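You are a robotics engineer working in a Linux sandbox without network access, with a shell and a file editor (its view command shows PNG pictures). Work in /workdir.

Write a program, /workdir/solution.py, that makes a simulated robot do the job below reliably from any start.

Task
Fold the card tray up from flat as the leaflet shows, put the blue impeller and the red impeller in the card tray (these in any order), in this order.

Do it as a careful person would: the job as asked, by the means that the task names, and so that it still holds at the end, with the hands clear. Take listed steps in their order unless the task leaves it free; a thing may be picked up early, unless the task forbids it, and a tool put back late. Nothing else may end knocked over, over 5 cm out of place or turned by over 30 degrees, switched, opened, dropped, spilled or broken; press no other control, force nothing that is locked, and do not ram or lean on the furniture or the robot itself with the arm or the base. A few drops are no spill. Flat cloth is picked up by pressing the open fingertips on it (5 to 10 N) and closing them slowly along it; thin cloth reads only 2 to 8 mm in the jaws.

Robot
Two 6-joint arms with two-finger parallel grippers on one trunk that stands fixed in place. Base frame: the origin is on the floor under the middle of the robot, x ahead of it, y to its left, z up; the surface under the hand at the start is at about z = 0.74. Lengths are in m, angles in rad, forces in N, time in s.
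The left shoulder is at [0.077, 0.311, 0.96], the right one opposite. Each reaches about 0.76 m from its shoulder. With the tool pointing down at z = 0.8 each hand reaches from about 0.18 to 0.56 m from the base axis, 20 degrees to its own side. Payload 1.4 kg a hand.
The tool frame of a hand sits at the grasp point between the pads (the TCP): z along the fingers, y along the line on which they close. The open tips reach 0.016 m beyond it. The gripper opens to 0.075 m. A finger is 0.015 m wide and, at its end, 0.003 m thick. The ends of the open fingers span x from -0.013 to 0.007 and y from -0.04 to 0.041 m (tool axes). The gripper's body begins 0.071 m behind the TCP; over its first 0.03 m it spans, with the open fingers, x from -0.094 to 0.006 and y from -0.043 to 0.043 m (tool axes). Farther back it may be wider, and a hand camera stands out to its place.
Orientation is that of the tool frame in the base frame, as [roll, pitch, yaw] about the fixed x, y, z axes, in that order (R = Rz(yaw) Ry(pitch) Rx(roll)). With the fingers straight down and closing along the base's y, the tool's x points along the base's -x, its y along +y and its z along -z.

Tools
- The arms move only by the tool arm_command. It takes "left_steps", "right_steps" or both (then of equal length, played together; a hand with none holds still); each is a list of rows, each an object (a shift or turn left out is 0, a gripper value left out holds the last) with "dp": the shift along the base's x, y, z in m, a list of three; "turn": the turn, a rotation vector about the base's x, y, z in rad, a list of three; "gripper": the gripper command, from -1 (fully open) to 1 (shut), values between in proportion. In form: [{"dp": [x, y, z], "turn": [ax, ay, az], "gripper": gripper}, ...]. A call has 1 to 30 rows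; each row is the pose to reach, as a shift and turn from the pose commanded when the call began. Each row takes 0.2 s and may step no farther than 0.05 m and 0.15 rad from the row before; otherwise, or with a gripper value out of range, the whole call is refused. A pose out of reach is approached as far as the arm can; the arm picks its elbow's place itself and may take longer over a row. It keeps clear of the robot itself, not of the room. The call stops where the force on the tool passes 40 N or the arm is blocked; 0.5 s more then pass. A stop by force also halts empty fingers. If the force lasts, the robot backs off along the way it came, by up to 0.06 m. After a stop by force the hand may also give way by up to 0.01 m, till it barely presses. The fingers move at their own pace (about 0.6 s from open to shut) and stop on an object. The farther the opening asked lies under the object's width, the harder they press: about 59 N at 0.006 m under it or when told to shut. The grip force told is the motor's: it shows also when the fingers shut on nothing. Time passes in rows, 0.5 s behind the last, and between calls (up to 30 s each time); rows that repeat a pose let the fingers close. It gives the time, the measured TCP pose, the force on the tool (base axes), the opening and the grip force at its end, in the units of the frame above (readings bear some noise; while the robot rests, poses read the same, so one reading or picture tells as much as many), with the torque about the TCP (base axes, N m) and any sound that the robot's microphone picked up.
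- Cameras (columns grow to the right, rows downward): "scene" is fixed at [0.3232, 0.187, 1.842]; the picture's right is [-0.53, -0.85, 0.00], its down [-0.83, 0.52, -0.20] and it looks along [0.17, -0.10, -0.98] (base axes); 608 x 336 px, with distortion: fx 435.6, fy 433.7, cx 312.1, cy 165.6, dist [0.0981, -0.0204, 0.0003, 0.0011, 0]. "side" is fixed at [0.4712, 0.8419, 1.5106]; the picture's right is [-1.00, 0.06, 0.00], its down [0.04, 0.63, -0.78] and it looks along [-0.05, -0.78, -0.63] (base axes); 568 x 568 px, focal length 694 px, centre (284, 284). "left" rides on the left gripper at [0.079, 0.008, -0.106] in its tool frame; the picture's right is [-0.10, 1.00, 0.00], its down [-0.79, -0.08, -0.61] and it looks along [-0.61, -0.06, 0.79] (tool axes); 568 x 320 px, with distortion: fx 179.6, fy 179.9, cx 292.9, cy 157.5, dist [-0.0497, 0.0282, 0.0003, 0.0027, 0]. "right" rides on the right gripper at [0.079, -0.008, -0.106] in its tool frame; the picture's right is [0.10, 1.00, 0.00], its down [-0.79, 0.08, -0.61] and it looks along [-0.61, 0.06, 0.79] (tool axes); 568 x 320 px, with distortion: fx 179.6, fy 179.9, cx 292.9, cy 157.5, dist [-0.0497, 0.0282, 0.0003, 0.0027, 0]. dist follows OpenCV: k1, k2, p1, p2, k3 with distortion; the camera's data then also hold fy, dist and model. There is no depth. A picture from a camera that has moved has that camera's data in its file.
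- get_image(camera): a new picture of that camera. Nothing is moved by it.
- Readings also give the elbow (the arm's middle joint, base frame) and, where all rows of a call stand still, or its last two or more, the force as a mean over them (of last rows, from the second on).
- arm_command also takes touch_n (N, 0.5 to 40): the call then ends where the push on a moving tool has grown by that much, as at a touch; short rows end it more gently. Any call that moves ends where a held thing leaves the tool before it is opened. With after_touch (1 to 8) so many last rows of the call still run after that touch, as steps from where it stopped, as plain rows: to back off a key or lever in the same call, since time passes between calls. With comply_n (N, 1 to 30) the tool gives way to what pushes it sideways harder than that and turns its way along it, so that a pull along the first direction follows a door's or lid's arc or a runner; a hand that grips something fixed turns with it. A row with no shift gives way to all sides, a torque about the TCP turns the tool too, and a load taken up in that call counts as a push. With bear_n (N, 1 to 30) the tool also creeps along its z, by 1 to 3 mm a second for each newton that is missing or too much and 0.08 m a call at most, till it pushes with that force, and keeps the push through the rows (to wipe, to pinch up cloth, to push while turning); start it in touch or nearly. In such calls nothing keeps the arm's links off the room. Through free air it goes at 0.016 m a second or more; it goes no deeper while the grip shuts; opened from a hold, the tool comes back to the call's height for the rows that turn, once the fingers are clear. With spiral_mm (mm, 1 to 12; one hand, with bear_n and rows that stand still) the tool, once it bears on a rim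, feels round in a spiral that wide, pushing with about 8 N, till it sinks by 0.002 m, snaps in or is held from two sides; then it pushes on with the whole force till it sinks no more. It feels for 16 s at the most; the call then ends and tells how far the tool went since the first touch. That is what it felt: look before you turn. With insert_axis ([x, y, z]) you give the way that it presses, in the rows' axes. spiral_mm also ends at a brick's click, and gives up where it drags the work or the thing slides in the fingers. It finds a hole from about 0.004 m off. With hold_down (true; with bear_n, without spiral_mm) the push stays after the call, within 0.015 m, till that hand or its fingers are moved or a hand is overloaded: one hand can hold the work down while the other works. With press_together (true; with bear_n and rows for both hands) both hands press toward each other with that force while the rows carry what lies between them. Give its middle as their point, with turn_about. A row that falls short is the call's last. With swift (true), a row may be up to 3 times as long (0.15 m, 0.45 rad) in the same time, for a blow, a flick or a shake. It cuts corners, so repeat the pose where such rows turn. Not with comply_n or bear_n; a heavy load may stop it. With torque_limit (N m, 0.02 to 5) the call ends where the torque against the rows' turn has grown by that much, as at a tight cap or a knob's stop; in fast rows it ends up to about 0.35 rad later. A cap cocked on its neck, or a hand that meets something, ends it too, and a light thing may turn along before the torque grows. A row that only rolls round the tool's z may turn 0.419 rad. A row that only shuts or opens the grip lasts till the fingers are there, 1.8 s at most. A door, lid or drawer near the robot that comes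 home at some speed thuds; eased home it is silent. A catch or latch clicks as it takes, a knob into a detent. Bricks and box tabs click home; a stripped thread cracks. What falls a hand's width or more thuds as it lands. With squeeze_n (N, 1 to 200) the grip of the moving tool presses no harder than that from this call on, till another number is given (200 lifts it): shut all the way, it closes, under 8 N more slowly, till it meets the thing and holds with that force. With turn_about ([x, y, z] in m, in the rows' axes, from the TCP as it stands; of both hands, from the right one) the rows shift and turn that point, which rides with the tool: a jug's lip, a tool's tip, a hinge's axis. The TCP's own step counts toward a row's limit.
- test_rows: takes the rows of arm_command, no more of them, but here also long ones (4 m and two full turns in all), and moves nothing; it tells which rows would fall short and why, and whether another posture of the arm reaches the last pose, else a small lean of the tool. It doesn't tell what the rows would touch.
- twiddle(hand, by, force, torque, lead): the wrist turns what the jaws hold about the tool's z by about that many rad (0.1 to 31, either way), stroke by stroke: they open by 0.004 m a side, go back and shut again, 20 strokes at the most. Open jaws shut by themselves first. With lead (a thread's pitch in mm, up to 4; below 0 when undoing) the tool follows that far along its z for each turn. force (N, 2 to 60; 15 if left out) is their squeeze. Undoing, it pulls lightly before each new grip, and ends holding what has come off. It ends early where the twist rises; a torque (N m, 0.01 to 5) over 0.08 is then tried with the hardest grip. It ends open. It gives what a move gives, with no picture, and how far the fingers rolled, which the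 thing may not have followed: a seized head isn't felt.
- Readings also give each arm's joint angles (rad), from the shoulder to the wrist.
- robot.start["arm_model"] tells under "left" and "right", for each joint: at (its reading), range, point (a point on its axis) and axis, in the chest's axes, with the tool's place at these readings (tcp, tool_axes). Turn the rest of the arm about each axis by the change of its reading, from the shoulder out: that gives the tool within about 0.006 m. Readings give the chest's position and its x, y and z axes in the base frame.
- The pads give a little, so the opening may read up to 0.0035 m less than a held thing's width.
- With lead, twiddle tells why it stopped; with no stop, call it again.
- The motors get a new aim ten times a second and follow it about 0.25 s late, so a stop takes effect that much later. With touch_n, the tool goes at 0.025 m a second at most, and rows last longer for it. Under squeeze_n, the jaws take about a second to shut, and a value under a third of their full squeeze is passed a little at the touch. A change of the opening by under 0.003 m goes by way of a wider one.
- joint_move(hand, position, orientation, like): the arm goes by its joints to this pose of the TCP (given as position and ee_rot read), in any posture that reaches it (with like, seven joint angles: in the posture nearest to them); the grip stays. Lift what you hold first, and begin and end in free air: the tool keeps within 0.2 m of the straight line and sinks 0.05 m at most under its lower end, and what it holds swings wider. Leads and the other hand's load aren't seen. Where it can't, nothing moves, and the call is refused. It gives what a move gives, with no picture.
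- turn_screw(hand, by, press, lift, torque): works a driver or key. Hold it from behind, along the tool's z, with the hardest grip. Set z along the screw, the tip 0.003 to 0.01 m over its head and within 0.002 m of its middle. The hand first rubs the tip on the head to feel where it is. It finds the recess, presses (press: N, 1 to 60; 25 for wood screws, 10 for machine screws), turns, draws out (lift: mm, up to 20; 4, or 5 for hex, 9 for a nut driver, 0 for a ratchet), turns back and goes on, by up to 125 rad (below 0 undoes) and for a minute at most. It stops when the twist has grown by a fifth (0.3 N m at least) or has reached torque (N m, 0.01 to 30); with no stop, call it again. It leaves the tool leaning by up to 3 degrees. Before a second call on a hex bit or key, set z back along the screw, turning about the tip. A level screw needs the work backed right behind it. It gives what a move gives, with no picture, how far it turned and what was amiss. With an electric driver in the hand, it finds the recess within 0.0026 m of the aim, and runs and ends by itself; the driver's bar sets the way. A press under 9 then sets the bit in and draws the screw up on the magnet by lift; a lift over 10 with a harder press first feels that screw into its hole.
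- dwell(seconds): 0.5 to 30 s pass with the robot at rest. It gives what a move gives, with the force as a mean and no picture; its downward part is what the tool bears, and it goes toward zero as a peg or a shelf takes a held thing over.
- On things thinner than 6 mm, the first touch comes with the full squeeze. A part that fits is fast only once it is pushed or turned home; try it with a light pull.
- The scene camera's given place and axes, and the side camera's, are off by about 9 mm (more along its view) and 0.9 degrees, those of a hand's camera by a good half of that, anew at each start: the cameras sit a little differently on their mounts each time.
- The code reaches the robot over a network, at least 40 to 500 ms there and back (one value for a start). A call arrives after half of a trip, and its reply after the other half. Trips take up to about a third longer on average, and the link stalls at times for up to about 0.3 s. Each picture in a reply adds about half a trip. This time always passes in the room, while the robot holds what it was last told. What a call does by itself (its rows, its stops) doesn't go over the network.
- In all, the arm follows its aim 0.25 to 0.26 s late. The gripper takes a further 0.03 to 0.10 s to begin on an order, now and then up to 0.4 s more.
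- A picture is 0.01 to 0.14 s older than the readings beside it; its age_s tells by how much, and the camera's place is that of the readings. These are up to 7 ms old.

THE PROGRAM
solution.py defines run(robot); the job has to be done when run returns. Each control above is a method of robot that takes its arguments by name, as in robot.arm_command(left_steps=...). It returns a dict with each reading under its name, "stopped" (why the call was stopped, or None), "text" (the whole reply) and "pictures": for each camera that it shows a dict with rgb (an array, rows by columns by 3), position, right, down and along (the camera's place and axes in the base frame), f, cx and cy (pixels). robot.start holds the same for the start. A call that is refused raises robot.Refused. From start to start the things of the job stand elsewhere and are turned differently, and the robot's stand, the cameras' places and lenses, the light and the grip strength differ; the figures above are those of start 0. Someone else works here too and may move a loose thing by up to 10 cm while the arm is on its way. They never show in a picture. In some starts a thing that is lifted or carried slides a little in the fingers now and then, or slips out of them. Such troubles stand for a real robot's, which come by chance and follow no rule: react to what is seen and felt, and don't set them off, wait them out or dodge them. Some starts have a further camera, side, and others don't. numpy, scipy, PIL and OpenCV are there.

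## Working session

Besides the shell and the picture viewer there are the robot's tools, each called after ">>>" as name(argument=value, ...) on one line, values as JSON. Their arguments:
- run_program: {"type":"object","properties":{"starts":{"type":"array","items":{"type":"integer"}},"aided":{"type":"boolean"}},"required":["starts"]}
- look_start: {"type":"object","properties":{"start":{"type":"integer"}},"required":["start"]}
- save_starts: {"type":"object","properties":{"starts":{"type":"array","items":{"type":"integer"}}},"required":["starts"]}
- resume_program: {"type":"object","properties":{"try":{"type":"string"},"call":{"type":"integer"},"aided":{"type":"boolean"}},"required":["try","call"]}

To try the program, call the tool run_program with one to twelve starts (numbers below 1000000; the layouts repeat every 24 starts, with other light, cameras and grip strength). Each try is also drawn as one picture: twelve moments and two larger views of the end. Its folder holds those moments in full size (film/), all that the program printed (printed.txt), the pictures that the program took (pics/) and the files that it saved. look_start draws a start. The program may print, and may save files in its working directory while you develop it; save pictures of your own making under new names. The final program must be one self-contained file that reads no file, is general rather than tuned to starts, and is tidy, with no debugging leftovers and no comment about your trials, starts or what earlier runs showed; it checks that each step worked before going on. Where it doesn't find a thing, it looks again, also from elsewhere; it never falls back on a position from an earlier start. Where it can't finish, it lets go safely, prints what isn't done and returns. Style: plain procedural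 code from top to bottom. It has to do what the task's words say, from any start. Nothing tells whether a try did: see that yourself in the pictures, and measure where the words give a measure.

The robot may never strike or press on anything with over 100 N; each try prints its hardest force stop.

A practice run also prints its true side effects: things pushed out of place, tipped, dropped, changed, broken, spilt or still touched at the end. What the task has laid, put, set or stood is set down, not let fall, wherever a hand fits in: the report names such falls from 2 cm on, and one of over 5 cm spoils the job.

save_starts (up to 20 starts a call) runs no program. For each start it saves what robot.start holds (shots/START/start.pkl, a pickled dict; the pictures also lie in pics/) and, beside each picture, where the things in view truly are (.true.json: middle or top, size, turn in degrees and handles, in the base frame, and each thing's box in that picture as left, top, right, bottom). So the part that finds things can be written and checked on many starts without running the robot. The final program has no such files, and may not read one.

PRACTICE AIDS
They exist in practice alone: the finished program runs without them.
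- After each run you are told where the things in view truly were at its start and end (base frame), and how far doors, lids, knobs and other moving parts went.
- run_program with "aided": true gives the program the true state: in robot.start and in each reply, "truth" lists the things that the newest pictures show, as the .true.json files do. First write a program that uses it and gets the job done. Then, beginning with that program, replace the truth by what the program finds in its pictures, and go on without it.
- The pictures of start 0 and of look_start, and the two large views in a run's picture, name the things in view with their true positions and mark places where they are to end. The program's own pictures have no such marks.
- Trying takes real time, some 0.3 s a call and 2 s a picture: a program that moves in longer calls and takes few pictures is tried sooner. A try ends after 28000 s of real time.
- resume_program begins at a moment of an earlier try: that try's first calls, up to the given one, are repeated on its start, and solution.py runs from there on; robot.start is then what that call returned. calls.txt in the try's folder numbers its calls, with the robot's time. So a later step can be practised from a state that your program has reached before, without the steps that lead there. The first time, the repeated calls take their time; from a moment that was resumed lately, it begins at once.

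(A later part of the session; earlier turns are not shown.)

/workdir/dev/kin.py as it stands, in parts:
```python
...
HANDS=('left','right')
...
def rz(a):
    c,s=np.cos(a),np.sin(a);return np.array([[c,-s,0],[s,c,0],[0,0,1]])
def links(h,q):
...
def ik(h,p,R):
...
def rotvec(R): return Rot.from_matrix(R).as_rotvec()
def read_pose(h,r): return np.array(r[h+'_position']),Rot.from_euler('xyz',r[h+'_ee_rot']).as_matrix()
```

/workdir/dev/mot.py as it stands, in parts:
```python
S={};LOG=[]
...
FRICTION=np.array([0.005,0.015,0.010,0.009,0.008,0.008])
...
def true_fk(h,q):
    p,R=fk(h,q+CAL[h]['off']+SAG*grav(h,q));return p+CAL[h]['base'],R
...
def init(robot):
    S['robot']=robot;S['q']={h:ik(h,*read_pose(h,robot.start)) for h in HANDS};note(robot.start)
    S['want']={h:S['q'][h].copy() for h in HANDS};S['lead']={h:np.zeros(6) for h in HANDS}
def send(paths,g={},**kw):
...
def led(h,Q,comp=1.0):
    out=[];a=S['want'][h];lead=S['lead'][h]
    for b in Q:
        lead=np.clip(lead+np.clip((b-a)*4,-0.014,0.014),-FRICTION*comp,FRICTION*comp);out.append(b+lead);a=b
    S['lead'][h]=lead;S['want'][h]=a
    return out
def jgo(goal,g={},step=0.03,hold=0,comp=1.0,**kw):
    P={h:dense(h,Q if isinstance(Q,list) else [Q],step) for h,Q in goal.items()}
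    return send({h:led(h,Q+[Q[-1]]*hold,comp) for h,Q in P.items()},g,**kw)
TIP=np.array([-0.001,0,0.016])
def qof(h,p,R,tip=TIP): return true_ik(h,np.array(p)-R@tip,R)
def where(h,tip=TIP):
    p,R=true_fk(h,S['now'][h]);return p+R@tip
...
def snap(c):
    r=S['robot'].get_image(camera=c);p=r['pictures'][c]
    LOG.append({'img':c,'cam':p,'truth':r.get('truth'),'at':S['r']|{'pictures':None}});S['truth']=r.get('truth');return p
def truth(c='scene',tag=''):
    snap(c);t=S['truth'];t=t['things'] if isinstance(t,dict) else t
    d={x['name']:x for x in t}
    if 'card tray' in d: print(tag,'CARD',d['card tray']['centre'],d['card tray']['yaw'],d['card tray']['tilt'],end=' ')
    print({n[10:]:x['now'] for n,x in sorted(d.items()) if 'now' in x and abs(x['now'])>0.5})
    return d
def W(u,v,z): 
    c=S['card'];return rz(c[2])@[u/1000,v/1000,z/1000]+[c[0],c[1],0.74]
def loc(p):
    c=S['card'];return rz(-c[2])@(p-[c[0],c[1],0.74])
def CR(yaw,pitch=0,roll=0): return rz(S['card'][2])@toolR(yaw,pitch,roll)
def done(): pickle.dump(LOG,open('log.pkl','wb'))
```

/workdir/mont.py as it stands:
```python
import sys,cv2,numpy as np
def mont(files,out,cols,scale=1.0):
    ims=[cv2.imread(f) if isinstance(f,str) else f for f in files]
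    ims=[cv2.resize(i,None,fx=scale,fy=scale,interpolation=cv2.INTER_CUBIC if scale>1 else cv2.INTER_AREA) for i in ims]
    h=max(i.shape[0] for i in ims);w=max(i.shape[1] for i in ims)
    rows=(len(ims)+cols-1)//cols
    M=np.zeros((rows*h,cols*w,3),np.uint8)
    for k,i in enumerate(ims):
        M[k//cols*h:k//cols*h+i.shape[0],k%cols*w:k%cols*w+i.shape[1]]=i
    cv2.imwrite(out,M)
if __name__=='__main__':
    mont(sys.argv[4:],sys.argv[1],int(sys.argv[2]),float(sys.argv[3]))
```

View /workdir/v/a.png

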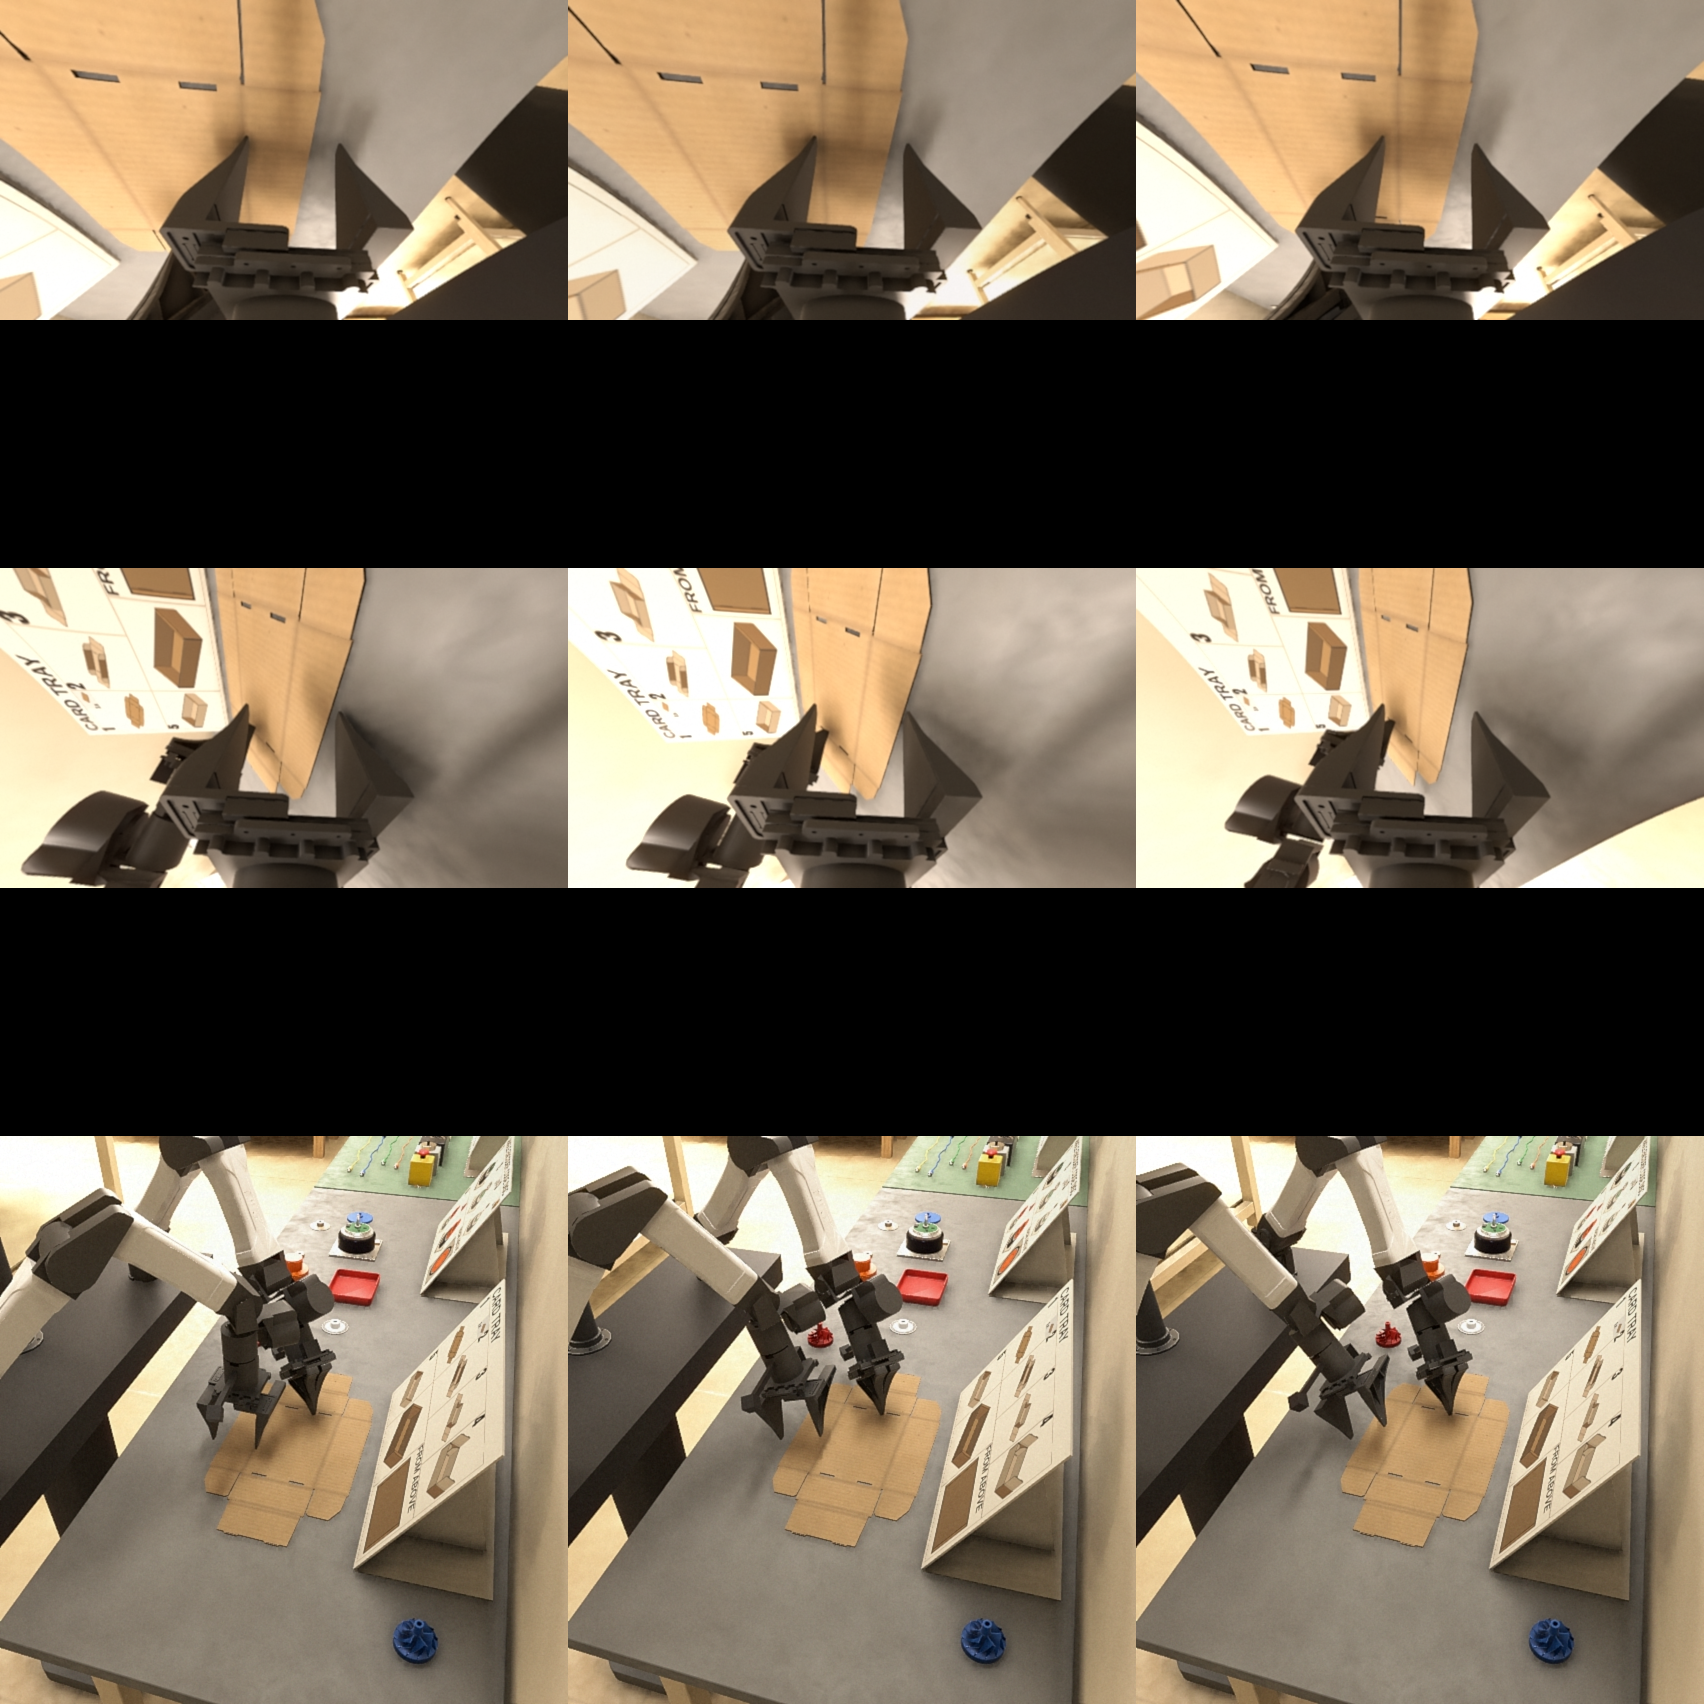

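```bash
cd /workdir/dev; cat > fr2.py <<'E'
from kin import *
import sys
AX=[2,1,1,1,0,2]
def jac(h,q):
    L=links(h,q);p=L[-1][0]
    return np.array([np.r_[np.cross(L[j][1][:,AX[j]],p-L[j][0]),L[j][1][:,AX[j]]] for j in range(6)]).T
L=pickle.load(open(sys.argv[1]+'/log.pkl','rb'))
for h in HANDS:
    for r in L:
        if 'cmd' not in r or np.linalg.norm(r[h+'_ft_force'])<6 or h not in r.get('hands',[]): continue
        q=ik(h,*read_pose(h,r));J=jac(h,q);F=np.array(r[h+'_ft_force'])
        print(h[0],'err',np.round((q-r['cmd'][h])*1000),'tau',np.round(J.T@np.r_[F,r[h+'_wrist_torque']],2),F,r[h+'_wrist_torque'])
E
python3 fr2.py ../runs/005_start16
```

```text
l err [ -2. -39. -14.  11.   1.   5.] tau [-0.22 -1.82 -0.41  0.01 -0.18  0.07] [-2.5  0.7  5.5] [0.05, 0.05, 0.02]
l err [ -3. -55. -14.  -4.  -4.   6.] tau [ 0.24 -3.53 -0.65  0.01 -0.15  0.07] [-4.7  3.  10.7] [0.06, 0.08, 0.01]
l err [  0. -73. -18. -30. -20.   4.] tau [ 0.09 -4.95 -0.86 -0.14 -0.38  0.13] [-7.1  3.9 14.6] [0.01, 0.09, 0.0]
r err [  1. -39.  -7.  32.  -6. -10.] tau [ 0.8  -2.45 -0.81  0.47  0.08 -0.09] [-2.5  0.5  7.3] [-0.03, -0.14, 0.02]
r err [ 17. -36.   9.  51.   7. -14.] tau [ 1.09 -1.8  -0.29  0.63  0.24 -0.14] [-3.5  0.6  5.8] [-0.03, -0.15, 0.03]
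r err [ 15. -32.   7.  52.   7. -15.] tau [ 0.76 -0.85  0.78  1.15  0.27 -0.24] [-4.7 -1.3  4.4] [0.03, -0.05, -0.02]
r err [ 15. -32.   7.  48.   7. -19.] tau [ 0.55 -0.8   0.83  1.2   0.16 -0.25] [-4.5 -1.7  4.3] [0.0, -0.05, -0.04]
r err [ -3. -36. -14.  39.   5.   2.] tau [ 0.54 -2.19 -0.69  0.41  0.   -0.01] [-2.3 -0.1  7.6] [-0.02, 0.32, -0.01]
r err [ 19. -35.   5.  62.  17. -15.] tau [ 0.95 -1.24  1.02  1.31  0.32 -0.23] [-6.2 -2.1  6.8] [0.08, 0.25, -0.01]
r err [ 27. -38.  12.  92.  51. -24.] tau [ 1.46 -0.35  1.5   1.31  0.59 -0.27] [-7.2 -1.3  4.1] [0.08, 0.1, 0.02]
r err [ 29. -39.  13. 110.  69. -26.] tau [ 2.4  -3.21 -0.58  1.1   0.89 -0.29] [-7.3  2.1 11.7] [-0.02, 0.57, -0.06]
r err [  4. -40.  -9.  38. -15.   3.] tau [ 0.31 -2.02 -0.06  0.51 -0.4   0.09] [-3.3 -2.   8.3] [0.01, 0.31, 0.03]
r err [ 31. -45.   7.  91.   0.  -5.] tau [ 1.97 -2.9   0.8   1.37  0.05 -0.12] [-10.5  -2.6  13.4] [0.08, 0.55, 0.04]
r err [ 40. -50.  10. 103.  22. -10.] tau [ 2.7  -3.    0.33  1.19  0.36 -0.13] [-10.9  -0.3  12.9] [-0.03, 0.56, 0.01]
r err [ 45. -54.  12. 105.  30. -15.] tau [ 2.42 -3.14  0.52  1.39  0.32 -0.18] [-10.9  -1.2  13.7] [0.0, 0.7, -0.02]
r err [ 12. -41.   6.  41. -33.   4.] tau [ 1.14 -2.28 -0.08  0.25 -0.58  0.19] [-5.6 -1.1  9.6] [-0.02, 0.34, 0.03]
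r err [ 41. -36.   9.  55. -38.   3.] tau [ 4.25 -4.41  0.52  0.88 -0.24  0.04] [-17.7  -0.9  19.6] [0.02, 1.2, -0.05]
r err [ 39. -41.   6.  51. -13.  -2.] tau [ 1.13 -1.07  0.42  0.3  -0.19  0.03] [-5.2 -0.9  5. ] [-0.01, 0.14, 0.03]
r err [ 38. -36.   5.  35. -13.  -1.] tau [ 2.91 -2.55  0.53  0.58 -0.23  0.  ] [-11.7  -0.2  11.2] [-0.13, 0.53, -0.13]
```

```bash
cd /workdir/dev; cat >> mot.py <<'E'
STIFF=np.array([80,80,80,10,10,10.])
def jac(h,q,tip):
    L=links(h,q);p=L[-1][0]+L[-1][1]@tip
    return np.array([np.cross(L[j][1][:,AX[j]],p-L[j][0]) for j in range(6)]).T
def path(h,way,tip=TIP,g=None,step=0.01,df=1.5,hold=0,say=True,**kw):
    """way: list of (p,R,F[,n]) in base"""
    p,R0=true_fk(h,S['want'][h]);a=p+R0@tip;F0=S.setdefault('F',{}).get(h,np.zeros(3));Q=[];D=[]
    for w_ in way:
        b,R,F=np.array(w_[0]),w_[1],np.array(w_[2],float);w=rotvec(R@R0.T)
        n=max(w_[3] if len(w_)>3 else 1,int(np.ceil(max(np.linalg.norm(b-a)/step,np.linalg.norm(w)/0.09,np.linalg.norm(F-F0)/df))))
        for k in range(1,n+1):
            q=qof(h,a+(b-a)*k/n,Rot.from_rotvec(w*k/n).as_matrix()@R0,tip);Q.append(q);D.append(jac(h,q,tip).T@(F0+(F-F0)*k/n)/STIFF)
        a,R0,F0=b,R,F
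    S['F'][h]=F0;Q+=[Q[-1]]*hold;D+=[D[-1]]*hold
    r=send({h:[q+d for q,d in zip(led(h,Q),D)]},{h:g},**kw)
    if say:
        J=jac(h,S['now'][h],tip);w=1/(FRICTION*STIFF);Fe=np.linalg.lstsq(J.T*w[:,None],STIFF*(S['q'][h]-S['now'][h])*w,rcond=None)[0]
        print(h[0],'t%.0f'%r['clock'],'want',np.round(loc(a)*1000,1),'is',np.round(loc(where(h,tip))*1000,1),'F',np.round(rz(-S['card'][2])@Fe,1),'gap',r[h+'_finger_gap'])
    return r
def FC(u,v,z): return rz(S['card'][2])@[u,v,z]
Z=np.zeros(3)
E
cat > e4.py <<'E'
def run(robot):
    init(robot);S['card']=(0.452,0.013,np.radians(-89.6))
    try:
        RL=CR(45,30)
        jgo({'left':qof('left',W(-80,25,80),RL)},{'left':1})
        path('left',[(W(-80,25,10),RL,Z),(W(-80,25,4),RL,Z),(W(-80,25,4),RL,FC(0,0,-18))],df=3)
        for tilt in (50,30,15):
            print('tilt',tilt)
            R=CR(180,0,-tilt);tip=np.array([-0.001,0.0375,0.016])
            jgo({'right':qof('right',W(60,-128,40),R,tip)},{'right':-1})
            path('right',[(W(60,-126,10),R,Z),(W(60,-126,2),R,FC(0,0,-3),3)],tip)
            path('right',[(W(60,-119,2),R,FC(0,3,-2),4)],tip)
            path('right',[(W(60,-119,2),R,FC(0,3,0),4)],tip)
            truth('right')
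            for a in (4,10,20,35):
                c,s=np.cos(np.radians(a)),np.sin(np.radians(a))
                path('right',[(W(60,-61.5-58*c,2+58*s),R,FC(0,3*c,-3*s+0.5),4)],tip)
                truth('right')
            path('right',[(W(60,-135,30),R,Z)],tip)
            d=truth('right')
            if d['card tray back wall']['now']>3:break
    finally: done()
E
cat kin.py mot.py e4.py > ../solution.py
```

```text
(no output)
```

>>> run_program(starts=[16], aided=true)

```text
start 16: the program ran to its end; ended at 53 s after 47 calls; force stops 0; side effects: sample tray is still touched; picture: runs/006_start16/film.png
truly, at the start (base frame, m): card tray middle [0.452, 0.013, 0.741], turned 90.0 degrees; blue impeller middle [0.731, -0.324, 0.763], turned 85.0 degrees; card tray inside top [0.448, 0.013, 0.743], turned 90.0 degrees; red impeller middle [0.301, 0.288, 0.763], turned 134.0 degrees; card tray right back ear middle [0.362, 0.135, 0.741], turned to 0.0 degrees (shut 90.0, open 0.0); card tray right wall top middle [0.451, 0.173, 0.741], turned to 0.0 degrees (shut 90.0, open 0.0); card tray right outer wall middle [0.451, 0.141, 0.741], turned to 0.0 degrees (shut 90.0, open 0.0); card tray right inner wall middle [0.45, 0.205, 0.741], turned to 0.0 degrees (shut 90.0, open 0.0); card tray back wall middle [0.361, 0.013, 0.741], turned to 0.0 degrees (shut 90.0, open 0.0); card tray right front ear middle [0.54, 0.136, 0.741], turned to 0.0 degrees (shut 90.0, open 0.0); new disc middle [0.46, 0.39, 0.748], turned -82.0 degrees; card tray left back ear middle [0.363, -0.11, 0.741], turned to 0.0 degrees (shut 90.0, open 0.0); card tray front wall middle [0.542, 0.014, 0.741], turned to 0.0 degrees (shut 90.0, open 0.0);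 card tray left outer wall middle [0.453, -0.114, 0.741], turned to 0.0 degrees (shut 90.0, open 0.0); card tray left wall top middle [0.453, -0.147, 0.741], turned to 0.0 degrees (shut 90.0, open 0.0); card tray left inner wall middle [0.453, -0.178, 0.741], turned to 0.0 degrees (shut 90.0, open 0.0)
truly, at the end (base frame, m): card tray middle [0.455, 0.013, 0.741], turned 92.0 degrees; blue impeller middle [0.731, -0.324, 0.763], turned 85.0 degrees; card tray inside top [0.451, 0.013, 0.743], turned 92.0 degrees; red impeller middle [0.301, 0.288, 0.763], turned 134.0 degrees; card tray right outer wall middle [0.45, 0.14, 0.742], turned to 0.1 degrees (shut 90.0, open 0.0); card tray right wall top middle [0.449, 0.172, 0.742], turned to -0.0 degrees (shut 90.0, open 0.0); card tray back wall middle [0.364, 0.01, 0.742], turned to 1.1 degrees (shut 90.0, open 0.0); card tray left back ear middle [0.37, -0.112, 0.742], turned to 0.0 degrees (shut 90.0, open 0.0); card tray right front ear middle [0.54, 0.138, 0.742], turned to 0.0 degrees (shut 90.0, open 0.0); card tray right inner wall middle [0.448, 0.204, 0.742], turned to -0.0 degrees (shut 90.0, open 0.0); card tray front wall middle [0.545, 0.016, 0.742], turned to 0.0 degrees (shut 90.0, open 0.0); card tray right back ear middle [0.361, 0.132, 0.742], turned to 0.0 degrees (shut 90.0, open 0.0); card tray left outer wall middle [0.459, -0.115, 0.742], turned to 0.1 degrees (shut 90.0, open 0.0); card tray left wall top middle [0.46, -0.147, 0.742], turned to -0.0 degrees (shut 90.0, open 0.0); card tray left inner wall middle [0.461, -0.179, 0.742], turned to -0.0 degrees (shut 90.0, open 0.0); card tray left front ear middle [0.548, -0.107, 0.742], turned to -0.0 degrees (shut 90.0, open 0.0)
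truly, parts that move: card tray right back ear turns from 90 (shut) to 0 (open) degrees: 0 at the start, 0 to 0 on the way, 0 at the end; card tray right wall top turns from 90 (shut) to 0 (open) degrees: 0 at the start, 0 to 0 on the way, -0 at the end; card tray right outer wall turns from 90 (shut) to 0 (open) degrees: 0 at the start, 0 to 0.1 on the way, 0.1 at the end; card tray right inner wall turns from 90 (shut) to 0 (open) degrees: 0 at the start, 0 to 0 on the way, -0 at the end; card tray back wall turns from 90 (shut) to 0 (open) degrees: 0 at the start, 0 to 1.3 on the way, 1.1 at the end; card tray right front ear turns from 90 (shut) to 0 (open) degrees: 0 at the start, 0 to 0 on the way, 0 at the end; card tray left back ear turns from 90 (shut) to 0 (open) degrees: 0 at the start, 0 to 0 on the way, 0 at the end; card tray front wall turns from 90 (shut) to 0 (open) degrees: 0 at the start, 0 to 0 on the way, 0 at the end
{'back wall': 0.9}
r t20 want [  60.  -116.    21.8] is [  55.  -108.5   26.6] F [ 0.6  0.8 -0.8] gap 0.0751
 CARD [0.452, 0.013, 0.741] 91.0 0 {'back wall': 0.9}
r t22 want [  60.  -109.    35.3] is [  58.8 -103.5   36.9] F [ 0.5  0.4 -1.7] gap 0.0751
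 CARD [0.452, 0.013, 0.741] 91.0 0 {'back wall': 0.9}
r t24 want [  60. -135.   30.] is [  61.5 -135.3   30.5] F [ 0.1 -2.1  2.6] gap 0.0751
 CARD [0.452, 0.013, 0.741] 91.0 0 {'back wall': 0.9}
tilt 30
r t27 want [  60. -126.    2.] is [  63.6 -129.7    2. ] F [-0.1  2.2 -7.7] gap 0.0748
r t29 want [  60. -119.    2.] is [  59.5 -115.8    2.8] F [-0.1  3.2 -3.3] gap 0.0751
r t30 want [  60. -119.    2.] is [  59.4 -115.3    3.2] F [-0.1  3.1 -1.5] gap 0.0751
 CARD [0.454, 0.013, 0.741] 91.0 0 {'back wall': 0.7}
r t32 want [  60.  -119.4    6. ] is [  55.6 -109.5   12.3] F [0.  0.6 1.7] gap 0.0751
 CARD [0.454, 0.013, 0.741] 92.0 0 {'back wall': 0.6}
r t34 want [  60.  -118.6   12.1] is [  54.9 -104.9   18.6] F [ 0.4 -0.7  2.9] gap 0.0751
 CARD [0.454, 0.013, 0.741] 92.0 0 {'back wall': 0.6}
r t35 want [  60.  -116.    21.8] is [  55.  -103.2   26.7] F [ 0.3 -0.3  1. ] gap 0.0751
 CARD [0.454, 0.013, 0.741] 92.0 0 {'back wall': 0.6}
r t37 want [  60.  -109.    35.3] is [ 57.9 -99.   37.5] F [ 0.3 -1.   1.5] gap 0.0751
 CARD [0.454, 0.013, 0.741] 92.0 0 {'back wall': 0.6}
r t38 want [  60. -135.   30.] is [  58.2 -132.6   30.6] F [-0.1 -1.   1.8] gap 0.0751
 CARD [0.454, 0.013, 0.741] 92.0 0 {'back wall': 0.6}
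tilt 15
r t42 want [  60. -126.    2.] is [  63.4 -130.     1.2] F [ 0.1  0.8 -6.9] gap 0.0748
r t43 want [  60. -119.    2.] is [  61.7 -114.2    2.3] F [-0.1  2.1 -2.1] gap 0.0751
r t45 want [  60. -119.    2.] is [  61.5 -113.7    2.3] F [-0.2  2.3 -0.7] gap 0.0751
 CARD [0.455, 0.013, 0.741] 92.0 0 {}
r t47 want [  60.  -119.4    6. ] is [  55.5 -104.7    9.3] F [-0.1  0.3  3.4] gap 0.0751
 CARD [0.455, 0.013, 0.741] 92.0 0 {'back wall': 1.1}
r t48 want [  60.  -118.6   12.1] is [  53.  -100.    16.9] F [ 0.3 -0.4  3.5] gap 0.0751
 CARD [0.455, 0.013, 0.741] 92.0 0 {'back wall': 1.1}
r t50 want [  60.  -116.    21.8] is [ 53.2 -99.9  24.7] F [ 0.3 -0.1  2.4] gap 0.0751
 CARD [0.455, 0.013, 0.741] 92.0 0 {'back wall': 1.1}
r t52 want [  60.  -109.    35.3] is [ 55.8 -96.1  36.2] F [ 0.2 -0.6  2.8] gap 0.0751
 CARD [0.455, 0.013, 0.741] 92.0 0 {'back wall': 1.1}
r t53 want [  60. -135.   30.] is [  59.4 -132.9   29.9] F [-0.3 -0.3  0.5] gap 0.0751
 CARD [0.455, 0.013, 0.741] 92.0 0 {'back wall': 1.1}
```

```bash
cd /workdir; head -20 runs/006_start16/printed.txt; python3 - <<'E'
import cv2,glob
from mont import mont
F=sorted(glob.glob('runs/006_start16/pics/*right.png'))[1:]
mont([cv2.imread(f)[90:210,270:430] for f in F],'v/a.png',6,1.9)
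E
```

```text
l t6 want [-80.  25.   4.] is [-83.2  19.   -0.2] F [  1.1   1.2 -20.4] gap 0.0
tilt 50
r t13 want [  60. -126.    2.] is [  65.1 -129.2    3.2] F [-0.4  3.  -5.2] gap 0.0748
r t14 want [  60. -119.    2.] is [  61.8 -118.8    4.1] F [-0.7  5.8 -5. ] gap 0.0751
r t16 want [  60. -119.    2.] is [  61.9 -118.2    4.3] F [-0.7  5.6 -3.2] gap 0.0751
 CARD [0.452, 0.013, 0.741] 91.0 0 {}
r t17 want [  60.  -119.4    6. ] is [  61.6 -118.1    6.3] F [-0.3  2.6 -0.2] gap 0.0751
 CARD [0.452, 0.013, 0.741] 91.0 0 {'back wall': 1.3}
r t19 want [  60.  -118.6   12.1] is [  58.9 -113.3   16.9] F [-0.   1.6  0.1] gap 0.0751
 CARD [0.452, 0.013, 0.741] 91.0 0 {'back wall': 0.9}
r t20 want [  60.  -116.    21.8] is [  55.  -108.5   26.6] F [ 0.6  0.8 -0.8] gap 0.0751
 CARD [0.452, 0.013, 0.741] 91.0 0 {'back wall': 0.9}
r t22 want [  60.  -109.    35.3] is [  58.8 -103.5   36.9] F [ 0.5  0.4 -1.7] gap 0.0751
 CARD [0.452, 0.013, 0.741] 91.0 0 {'back wall': 0.9}
r t24 want [  60. -135.   30.] is [  61.5 -135.3   30.5] F [ 0.1 -2.1  2.6] gap 0.0751
 CARD [0.452, 0.013, 0.741] 91.0 0 {'back wall': 0.9}
tilt 30
r t27 want [  60. -126.    2.] is [  63.6 -129.7    2. ] F [-0.1  2.2 -7.7] gap 0.0748
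r t29 want [  60. -119.    2.] is [  59.5 -115.8    2.8] F [-0.1  3.2 -3.3] gap 0.0751
r t30 want [  60. -119.    2.] is [  59.4 -115.3    3.2] F [-0.1  3.1 -1.5] gap 0.0751
```

View /workdir/v/a.png

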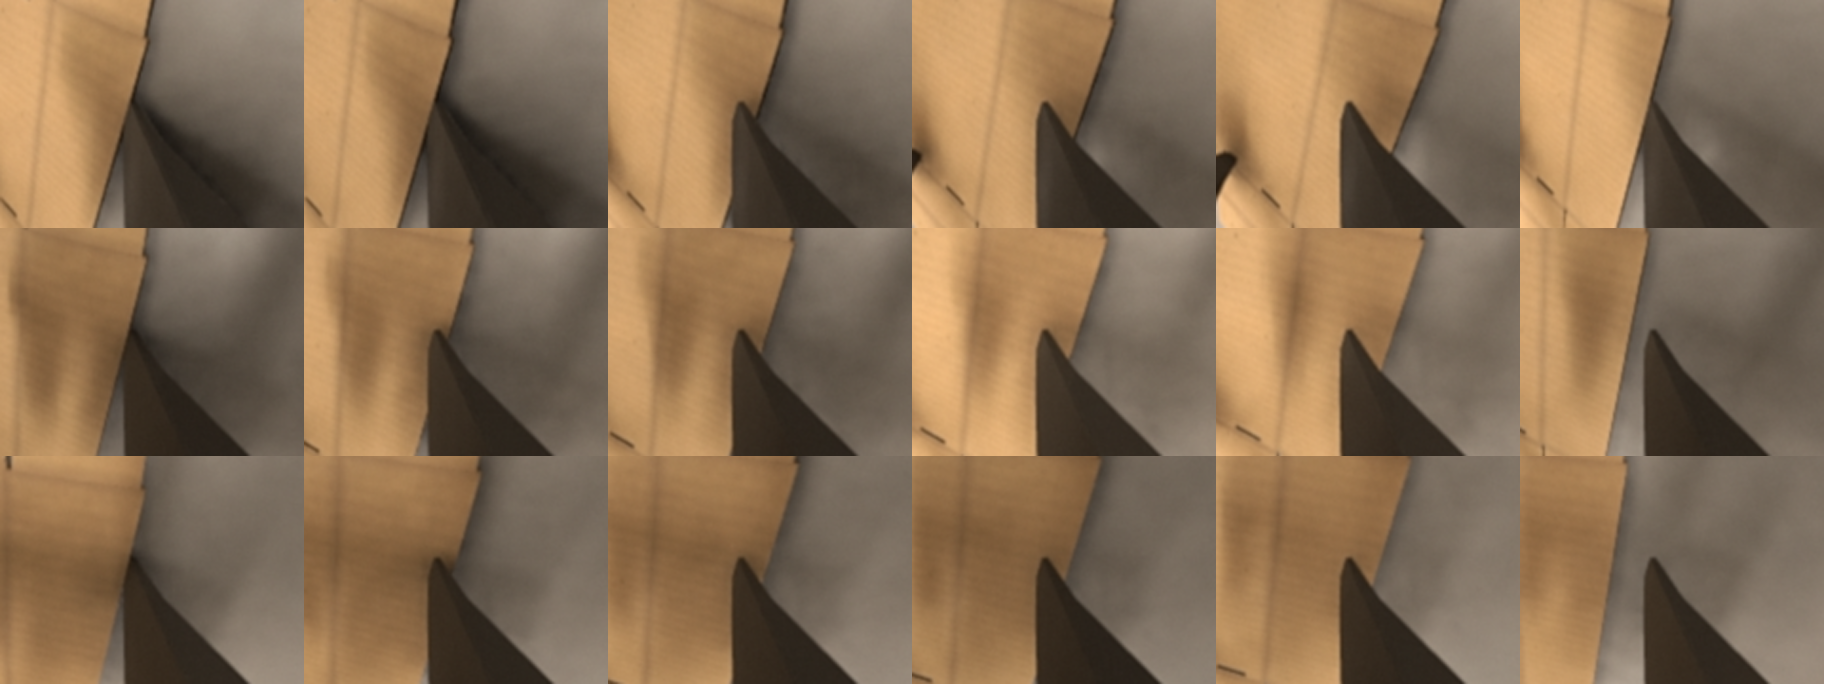

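```bash
cd /workdir/dev; python3 - <<'E'
import pickle
L=pickle.load(open('../runs/006_start16/log.pkl','rb'))
for r in L[:24]:
    t=r.get('truth')
    if t is None: print('none');continue
    tt=t['things'] if isinstance(t,dict) else t
    print('img' in r, r.get('clock'), t.get('time_s') if isinstance(t,dict) else '', len(tt),[(x['now'],x['centre']) for x in tt if x['name']=='card tray back wall'])
E
```

```text
False 0.0  16 [(0.0, [0.361, 0.013, 0.741])]
False 2.6  16 [(0.0, [0.361, 0.013, 0.741])]
False 6.0  16 [(0.0, [0.361, 0.013, 0.742])]
False 10.5  16 [(0.0, [0.361, 0.013, 0.742])]
False 12.6  16 [(0.0, [0.361, 0.013, 0.742])]
False 14.0  16 [(-0.0, [0.361, 0.012, 0.741])]
False 15.5  16 [(-0.0, [0.361, 0.012, 0.742])]
True None  16 [(-0.0, [0.361, 0.012, 0.741])]
False 17.1  16 [(1.3, [0.362, 0.012, 0.742])]
True None  16 [(1.3, [0.362, 0.012, 0.742])]
False 18.8  16 [(0.9, [0.362, 0.012, 0.742])]
True None  16 [(0.9, [0.362, 0.012, 0.742])]
False 20.5  16 [(0.9, [0.362, 0.012, 0.742])]
True None  16 [(0.9, [0.362, 0.012, 0.742])]
False 22.1  16 [(0.9, [0.362, 0.012, 0.742])]
True None  16 [(0.9, [0.362, 0.012, 0.742])]
False 23.6  16 [(0.9, [0.362, 0.012, 0.742])]
True None  16 [(0.9, [0.362, 0.012, 0.742])]
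False 25.3  16 [(0.9, [0.362, 0.012, 0.742])]
False 27.3  16 [(0.9, [0.362, 0.012, 0.742])]
False 28.8  16 [(0.7, [0.363, 0.011, 0.742])]
False 30.2  16 [(0.7, [0.363, 0.01, 0.742])]
True None  16 [(0.7, [0.363, 0.01, 0.742])]
False 31.9  16 [(0.6, [0.363, 0.01, 0.742])]
```

```bash
cd /workdir/dev; python3 - <<'E'
s=open('mot.py').read()
s=s.replace("""np.round(rz(-S['card'][2])@Fe,1),'gap',r[h+'_finger_gap'])""","""np.round(rz(-S['card'][2])@Fe,1),state())""")
s+='''
SHORT={'front wall':'F','back wall':'B','left front ear':'lf','left back ear':'lb','right front ear':'rf','right back ear':'rb','left outer wall':'Lo','left wall top':'Lt','left inner wall':'Li','right outer wall':'Ro','right wall top':'Rt','right inner wall':'Ri'}
def things():
    t=S['r'].get('truth') or []
    return {x['name']:x for x in t}
def state():
    d=things();s=' '.join(f"{v}={d['card tray '+k]['now']:.0f}" for k,v in SHORT.items() if 'card tray '+k in d and abs(d['card tray '+k]['now'])>0.5)
    if 'card tray' in d:
        c=d['card tray'];s+=f" @{np.round(loc(np.array(c['centre']))*1000).astype(int)} {c['yaw']:.0f} {c['tilt']}"
    return s
def relocate():
    d=things();c=d['card tray'];a=np.radians(c['yaw'])
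    try:
        v=np.array(d['card tray right outer wall']['pivot'])-d['card tray left outer wall']['pivot'];a=np.arctan2(v[1],v[0])
    except KeyError: pass
    a0=S['card'][2];a=a0+(a-a0+np.pi/2)%np.pi-np.pi/2
    S['card']=(c['centre'][0],c['centre'][1],a)
'''
open('mot.py','w').write(s)
E
cat > e5.py <<'E'
def run(robot):
    init(robot);S['card']=(0.452,0.013,np.radians(-89.6))
    try:
        RL=CR(45,30)
        jgo({'left':qof('left',W(-70,25,80),RL)},{'left':1})
        path('left',[(W(-70,25,10),RL,Z),(W(-70,25,3),RL,Z),(W(-70,25,3),RL,FC(0,0,-26))],df=3)
        for tilt,push in ((50,7),(35,7),(62,5),(15,7)):
            print('tilt',tilt,push);relocate()
            R=CR(180,0,-tilt);tip=np.array([-0.001,0.0375,0.016]);U=20
            jgo({'right':qof('right',W(U,-128,40),R,tip)},{'right':-1})
            path('right',[(W(U,-124,10),R,Z),(W(U,-124,2),R,FC(0,0,-3),3)],tip)
            path('right',[(W(U,-119,2),R,FC(0,push,-4),4)],tip)
            for f in (-2,0,1,2,3,4):
                path('right',[(W(U,-119,2),R,FC(0,push,f),3)],tip)
                if where('right',tip)[2]>0.755:break
            snap('right')
            path('right',[(W(U,-135,30),R,Z)],tip)
        relocate()
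        path('left',[(where('left'),RL,FC(0,0,-5))],df=3)
        p=where('left');p[2]=0.743
        path('right',[(W(60,-150,120),CR(135,0,0),Z)])
        path('left',[(p+[-0.14,0,0],RL,FC(0,-2.5,-5))])
        snap('side');snap('scene')
    finally: done()
E
cat kin.py mot.py e5.py > ../solution.py
```

```text
(no output)
```

>>> run_program(starts=[16], aided=true)

```text
start 16: the program ran to its end; ended at 71 s after 46 calls; force stops 0; side effects: sample tray is still touched; picture: runs/007_start16/film.png
truly, at the start (base frame, m): card tray middle [0.452, 0.013, 0.741], turned 90.0 degrees; blue impeller middle [0.731, -0.324, 0.763], turned 85.0 degrees; card tray inside top [0.448, 0.013, 0.743], turned 90.0 degrees; red impeller middle [0.301, 0.288, 0.763], turned 134.0 degrees; card tray right back ear middle [0.362, 0.135, 0.741], turned to 0.0 degrees (shut 90.0, open 0.0); card tray right wall top middle [0.451, 0.173, 0.741], turned to 0.0 degrees (shut 90.0, open 0.0); card tray right outer wall middle [0.451, 0.141, 0.741], turned to 0.0 degrees (shut 90.0, open 0.0); card tray right inner wall middle [0.45, 0.205, 0.741], turned to 0.0 degrees (shut 90.0, open 0.0); card tray back wall middle [0.361, 0.013, 0.741], turned to 0.0 degrees (shut 90.0, open 0.0); card tray right front ear middle [0.54, 0.136, 0.741], turned to 0.0 degrees (shut 90.0, open 0.0); new disc middle [0.46, 0.39, 0.748], turned -82.0 degrees; card tray left back ear middle [0.363, -0.11, 0.741], turned to 0.0 degrees (shut 90.0, open 0.0); card tray front wall middle [0.542, 0.014, 0.741], turned to 0.0 degrees (shut 90.0, open 0.0); card tray left outer wall middle [0.453, -0.114, 0.741], turned to 0.0 degrees (shut 90.0, open 0.0); card tray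 left wall top middle [0.453, -0.147, 0.741], turned to 0.0 degrees (shut 90.0, open 0.0); card tray left inner wall middle [0.453, -0.178, 0.741], turned to 0.0 degrees (shut 90.0, open 0.0)
truly, at the end (base frame, m): card tray middle [0.368, 0.014, 0.741], turned 109.0 degrees; blue impeller middle [0.731, -0.324, 0.763], turned 85.0 degrees; card tray inside top [0.364, 0.013, 0.743], turned 109.0 degrees; red impeller middle [0.301, 0.288, 0.763], turned 134.0 degrees; card tray right outer wall middle [0.326, 0.135, 0.742], turned to 0.0 degrees (shut 90.0, open 0.0); card tray right wall top middle [0.315, 0.165, 0.742], turned to 0.0 degrees (shut 90.0, open 0.0); card tray right back ear middle [0.243, 0.1, 0.742], turned to 0.1 degrees (shut 90.0, open 0.0); card tray right front ear middle [0.412, 0.159, 0.742], turned to 0.0 degrees (shut 90.0, open 0.0); card tray right inner wall middle [0.305, 0.195, 0.742], turned to 0.0 degrees (shut 90.0, open 0.0); card tray back wall middle [0.283, -0.016, 0.742], turned to 0.2 degrees (shut 90.0, open 0.0); card tray front wall middle [0.454, 0.044, 0.742], turned to 0.1 degrees (shut 90.0, open 0.0); card tray left back ear middle [0.325, -0.131, 0.742], turned to 0.3 degrees (shut 90.0, open 0.0); card tray left outer wall middle [0.41, -0.106, 0.742], turned to 0.0 degrees (shut 90.0, open 0.0); card tray left wall top middle [0.421, -0.136, 0.742], turned to 0.0 degrees (shut 90.0, open 0.0); card tray left front ear middle [0.493, -0.071, 0.742], turned to 0.0 degrees (shut 90.0, open 0.0); card tray left inner wall middle [0.432, -0.166, 0.742], turned to 0.0 degrees (shut 90.0, open 0.0)
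truly, parts that move: card tray right back ear turns from 90 (shut) to 0 (open) degrees: 0 at the start, 0 to 0.1 on the way, 0.1 at the end; card tray right wall top turns from 90 (shut) to 0 (open) degrees: 0 at the start, 0 to 0 on the way, 0 at the end; card tray right outer wall turns from 90 (shut) to 0 (open) degrees: 0 at the start, 0 to 0.1 on the way, 0 at the end; card tray right inner wall turns from 90 (shut) to 0 (open) degrees: 0 at the start, 0 to 0 on the way, 0 at the end; card tray back wall turns from 90 (shut) to 0 (open) degrees: 0 at the start, 0 to 6.9 on the way, 0.2 at the end; card tray right front ear turns from 90 (shut) to 0 (open) degrees: 0 at the start, 0 to 0 on the way, 0 at the end; card tray left back ear turns from 90 (shut) to 0 (open) degrees: 0 at the start, 0 to 0.3 on the way, 0.3 at the end; card tray front wall turns from 90 (shut) to 0 (open) degrees: 0 at the start, 0 to 0.1 on the way, 0.1 at the end
19.9 -113.8    4.3] F [-0.4  7.3 -1.2]  @[0 2 1] 93 0
r t35 want [  20. -119.    2.] is [  19.  -113.3    5.1] F [-0.3  7.4 -0.5]  @[0 3 1] 93 0
r t36 want [  20. -119.    2.] is [  18.1 -112.1    5.7] F [-0.2  7.   0.7]  @[0 4 1] 94 0
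r t38 want [  20. -119.    2.] is [  8.2 -79.7  22.2] F [0.1 0.3 2.3] Lo=1 @[0 5 1] 94 0
r t40 want [  20. -135.   30.] is [  24.2 -133.7   31. ] F [-0.3 -1.9  2.6] Lo=1 @[0 5 1] 94 0
tilt 62 5
   ** ["right hand out of reach, approached as far as the arm can: row 5 (row 5: the arm would meet the robot's body; short by 0.004 m and 0.0 rad)"]
r t43 want [  20. -124.    2.] is [  18.8 -122.8    5. ] F [-0.4  1.4 -3.1] Lo=1 @[0 0 1] 94 0
r t44 want [  20. -119.    2.] is [  19.9 -118.2    6.4] F [-0.6  7.3 -5. ] Lo=1 @[0 0 1] 94 0
r t46 want [  20. -119.    2.] is [  19.9 -118.1    6.8] F [-0.7  7.5 -3.2] Lo=1 @[0 0 1] 94 0
r t47 want [  20. -119.    2.] is [  20.6 -117.2    7.9] F [-0.9  7.6 -1.7] B=1 @[0 1 1] 95 0
r t48 want [  20. -119.    2.] is [  21.6 -115.9   10.1] F [-1.2  7.8 -1.4] B=3 @[0 1 1] 95 0
r t50 want [  20. -119.    2.] is [  22.6 -114.7   12. ] F [-1.3  7.7 -1.2] B=5 @[0 2 1] 95 0
r t51 want [  20. -119.    2.] is [  22.6 -114.4   12.6] F [-1.5  7.8 -0.1] B=5 @[0 2 1] 95 0
r t52 want [  20. -119.    2.] is [  23.5 -112.8   15.2] F [-1.6  7.8 -0. ] B=7 @[0 4 1] 96 0
r t54 want [  20. -135.   30.] is [  17.3 -129.2   47.3] F [-0.8 -0.2 -1.9]  @[0 4 1] 96 0
tilt 15 7
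   ** ['right hand out of reach, approached as far as the arm can: row 5 (row 5: the arm would meet the other arm; short by 0.007 m and 0.0 rad)']
r t58 want [  20. -124.    2.] is [  16.4 -120.7   25.2] F [ -0.2   3.  -18.8]  @[0 0 1] 96 0
   ** ['right hand out of reach, approached as far as the arm can: row 4 (row 4: the arm would meet the other arm; short by 0.013 m and 0.035 rad)', 'the right forearm leant on something, up to 5 N']
r t59 want [  20. -119.    2.] is [  17.2 -106.2   26.6] F [ -0.5   7.8 -15.3]  @[0 0 1] 96 0
   ** ['the right forearm leant on something, up to 6 N']
r t60 want [  20. -119.    2.] is [  17.7 -104.6   27.1] F [ -0.7   7.7 -14. ]  @[0 0 1] 96 0
r t62 want [  20. -135.   30.] is [  20.6 -146.8   52.7] F [ -0.1   3.7 -12.8]  @[0 0 1] 96 0
l t64 want [-73.3  13.4  -6.7] is [-69.9  22.6   4.1] F [  3.    3.1 -13.8]  @[0 0 1] 96 0
r t67 want [  60. -150.  120.] is [  58.3 -160.   144.1] F [-0.4  1.6 -9.4]  @[0 0 1] 96 0
l t71 want [ -84.9 -116.6    3. ] is [ -80.4 -111.7    7.2] F [-1.1 -3.3 -3.4]  @[-11 -95   1] 109 0
```

```bash
cd /workdir; cat $(ls -d runs/*|tail -1)/printed.txt
```

```text
l t7 want [-70.  25.   3.] is [-74.6  15.2  -6.8] F [  0.3   0.2 -26.6]  @[0 0 1] 90 0
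tilt 50 7
r t14 want [  20. -124.    2.] is [  25.1 -127.3    3.3] F [-0.5  3.  -6. ]  @[0 0 1] 90 0
r t15 want [  20. -119.    2.] is [  23.5 -117.2    4. ] F [-0.7  8.4 -6.1]  @[0 1 1] 91 0
r t17 want [  20. -119.    2.] is [  23.5 -116.8    4.5] F [-1.   8.6 -4.3]  @[0 1 1] 91 0
r t18 want [  20. -119.    2.] is [  23.5 -116.5    5.3] F [-1.   8.7 -2.4]  @[0 1 1] 91 0
r t19 want [  20. -119.    2.] is [  23.7 -116.3    5.3] F [-1.1  8.6 -1.3]  @[0 1 1] 91 0
r t20 want [  20. -119.    2.] is [  24.3 -115.     5.7] F [-1.1  8.2 -0.5]  @[0 2 1] 91 0
r t22 want [  20. -119.    2.] is [  24.6 -114.7    5.9] F [-1.2  8.2  0.5]  @[0 2 1] 91 0
r t23 want [  20. -119.    2.] is [  25.2 -113.9    7. ] F [-1.3  8.4  0.8] B=1 @[0 3 1] 92 0
r t25 want [  20. -135.   30.] is [  23.4 -135.1   31.8] F [-0.3 -0.8  0.3] B=1 @[0 3 1] 92 0
tilt 35 7
r t28 want [  20. -124.    2.] is [  23.  -127.9    2.6] F [-0.1  2.4 -7. ] B=1 @[0 0 1] 92 0
r t30 want [  20. -119.    2.] is [  19.8 -115.1    3.8] F [-0.2  7.4 -6. ]  @[0 2 1] 93 0
r t31 want [  20. -119.    2.] is [  19.7 -114.7    4. ] F [-0.3  7.6 -4.5]  @[0 2 1] 93 0
r t32 want [  20. -119.    2.] is [  19.9 -113.8    4.4] F [-0.4  7.3 -2.2]  @[0 2 1] 93 0
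r t34 want [  20. -119.    2.] is [  19.9 -113.8    4.3] F [-0.4  7.3 -1.2]  @[0 2 1] 93 0
r t35 want [  20. -119.    2.] is [  19.  -113.3    5.1] F [-0.3  7.4 -0.5]  @[0 3 1] 93 0
r t36 want [  20. -119.    2.] is [  18.1 -112.1    5.7] F [-0.2  7.   0.7]  @[0 4 1] 94 0
r t38 want [  20. -119.    2.] is [  8.2 -79.7  22.2] F [0.1 0.3 2.3] Lo=1 @[0 5 1] 94 0
r t40 want [  20. -135.   30.] is [  24.2 -133.7   31. ] F [-0.3 -1.9  2.6] Lo=1 @[0 5 1] 94 0
tilt 62 5
   ** ["right hand out of reach, approached as far as the arm can: row 5 (row 5: the arm would meet the robot's body; short by 0.004 m and 0.0 rad)"]
r t43 want [  20. -124.    2.] is [  18.8 -122.8    5. ] F [-0.4  1.4 -3.1] Lo=1 @[0 0 1] 94 0
r t44 want [  20. -119.    2.] is [  19.9 -118.2    6.4] F [-0.6  7.3 -5. ] Lo=1 @[0 0 1] 94 0
r t46 want [  20. -119.    2.] is [  19.9 -118.1    6.8] F [-0.7  7.5 -3.2] Lo=1 @[0 0 1] 94 0
r t47 want [  20. -119.    2.] is [  20.6 -117.2    7.9] F [-0.9  7.6 -1.7] B=1 @[0 1 1] 95 0
r t48 want [  20. -119.    2.] is [  21.6 -115.9   10.1] F [-1.2  7.8 -1.4] B=3 @[0 1 1] 95 0
r t50 want [  20. -119.    2.] is [  22.6 -114.7   12. ] F [-1.3  7.7 -1.2] B=5 @[0 2 1] 95 0
r t51 want [  20. -119.    2.] is [  22.6 -114.4   12.6] F [-1.5  7.8 -0.1] B=5 @[0 2 1] 95 0
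r t52 want [  20. -119.    2.] is [  23.5 -112.8   15.2] F [-1.6  7.8 -0. ] B=7 @[0 4 1] 96 0
r t54 want [  20. -135.   30.] is [  17.3 -129.2   47.3] F [-0.8 -0.2 -1.9]  @[0 4 1] 96 0
tilt 15 7
   ** ['right hand out of reach, approached as far as the arm can: row 5 (row 5: the arm would meet the other arm; short by 0.007 m and 0.0 rad)']
r t58 want [  20. -124.    2.] is [  16.4 -120.7   25.2] F [ -0.2   3.  -18.8]  @[0 0 1] 96 0
   ** ['right hand out of reach, approached as far as the arm can: row 4 (row 4: the arm would meet the other arm; short by 0.013 m and 0.035 rad)', 'the right forearm leant on something, up to 5 N']
r t59 want [  20. -119.    2.] is [  17.2 -106.2   26.6] F [ -0.5   7.8 -15.3]  @[0 0 1] 96 0
   ** ['the right forearm leant on something, up to 6 N']
r t60 want [  20. -119.    2.] is [  17.7 -104.6   27.1] F [ -0.7   7.7 -14. ]  @[0 0 1] 96 0
r t62 want [  20. -135.   30.] is [  20.6 -146.8   52.7] F [ -0.1   3.7 -12.8]  @[0 0 1] 96 0
l t64 want [-73.3  13.4  -6.7] is [-69.9  22.6   4.1] F [  3.    3.1 -13.8]  @[0 0 1] 96 0
r t67 want [  60. -150.  120.] is [  58.3 -160.   144.1] F [-0.4  1.6 -9.4]  @[0 0 1] 96 0
l t71 want [ -84.9 -116.6    3. ] is [ -80.4 -111.7    7.2] F [-1.1 -3.3 -3.4]  @[-11 -95   1] 109 0
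```

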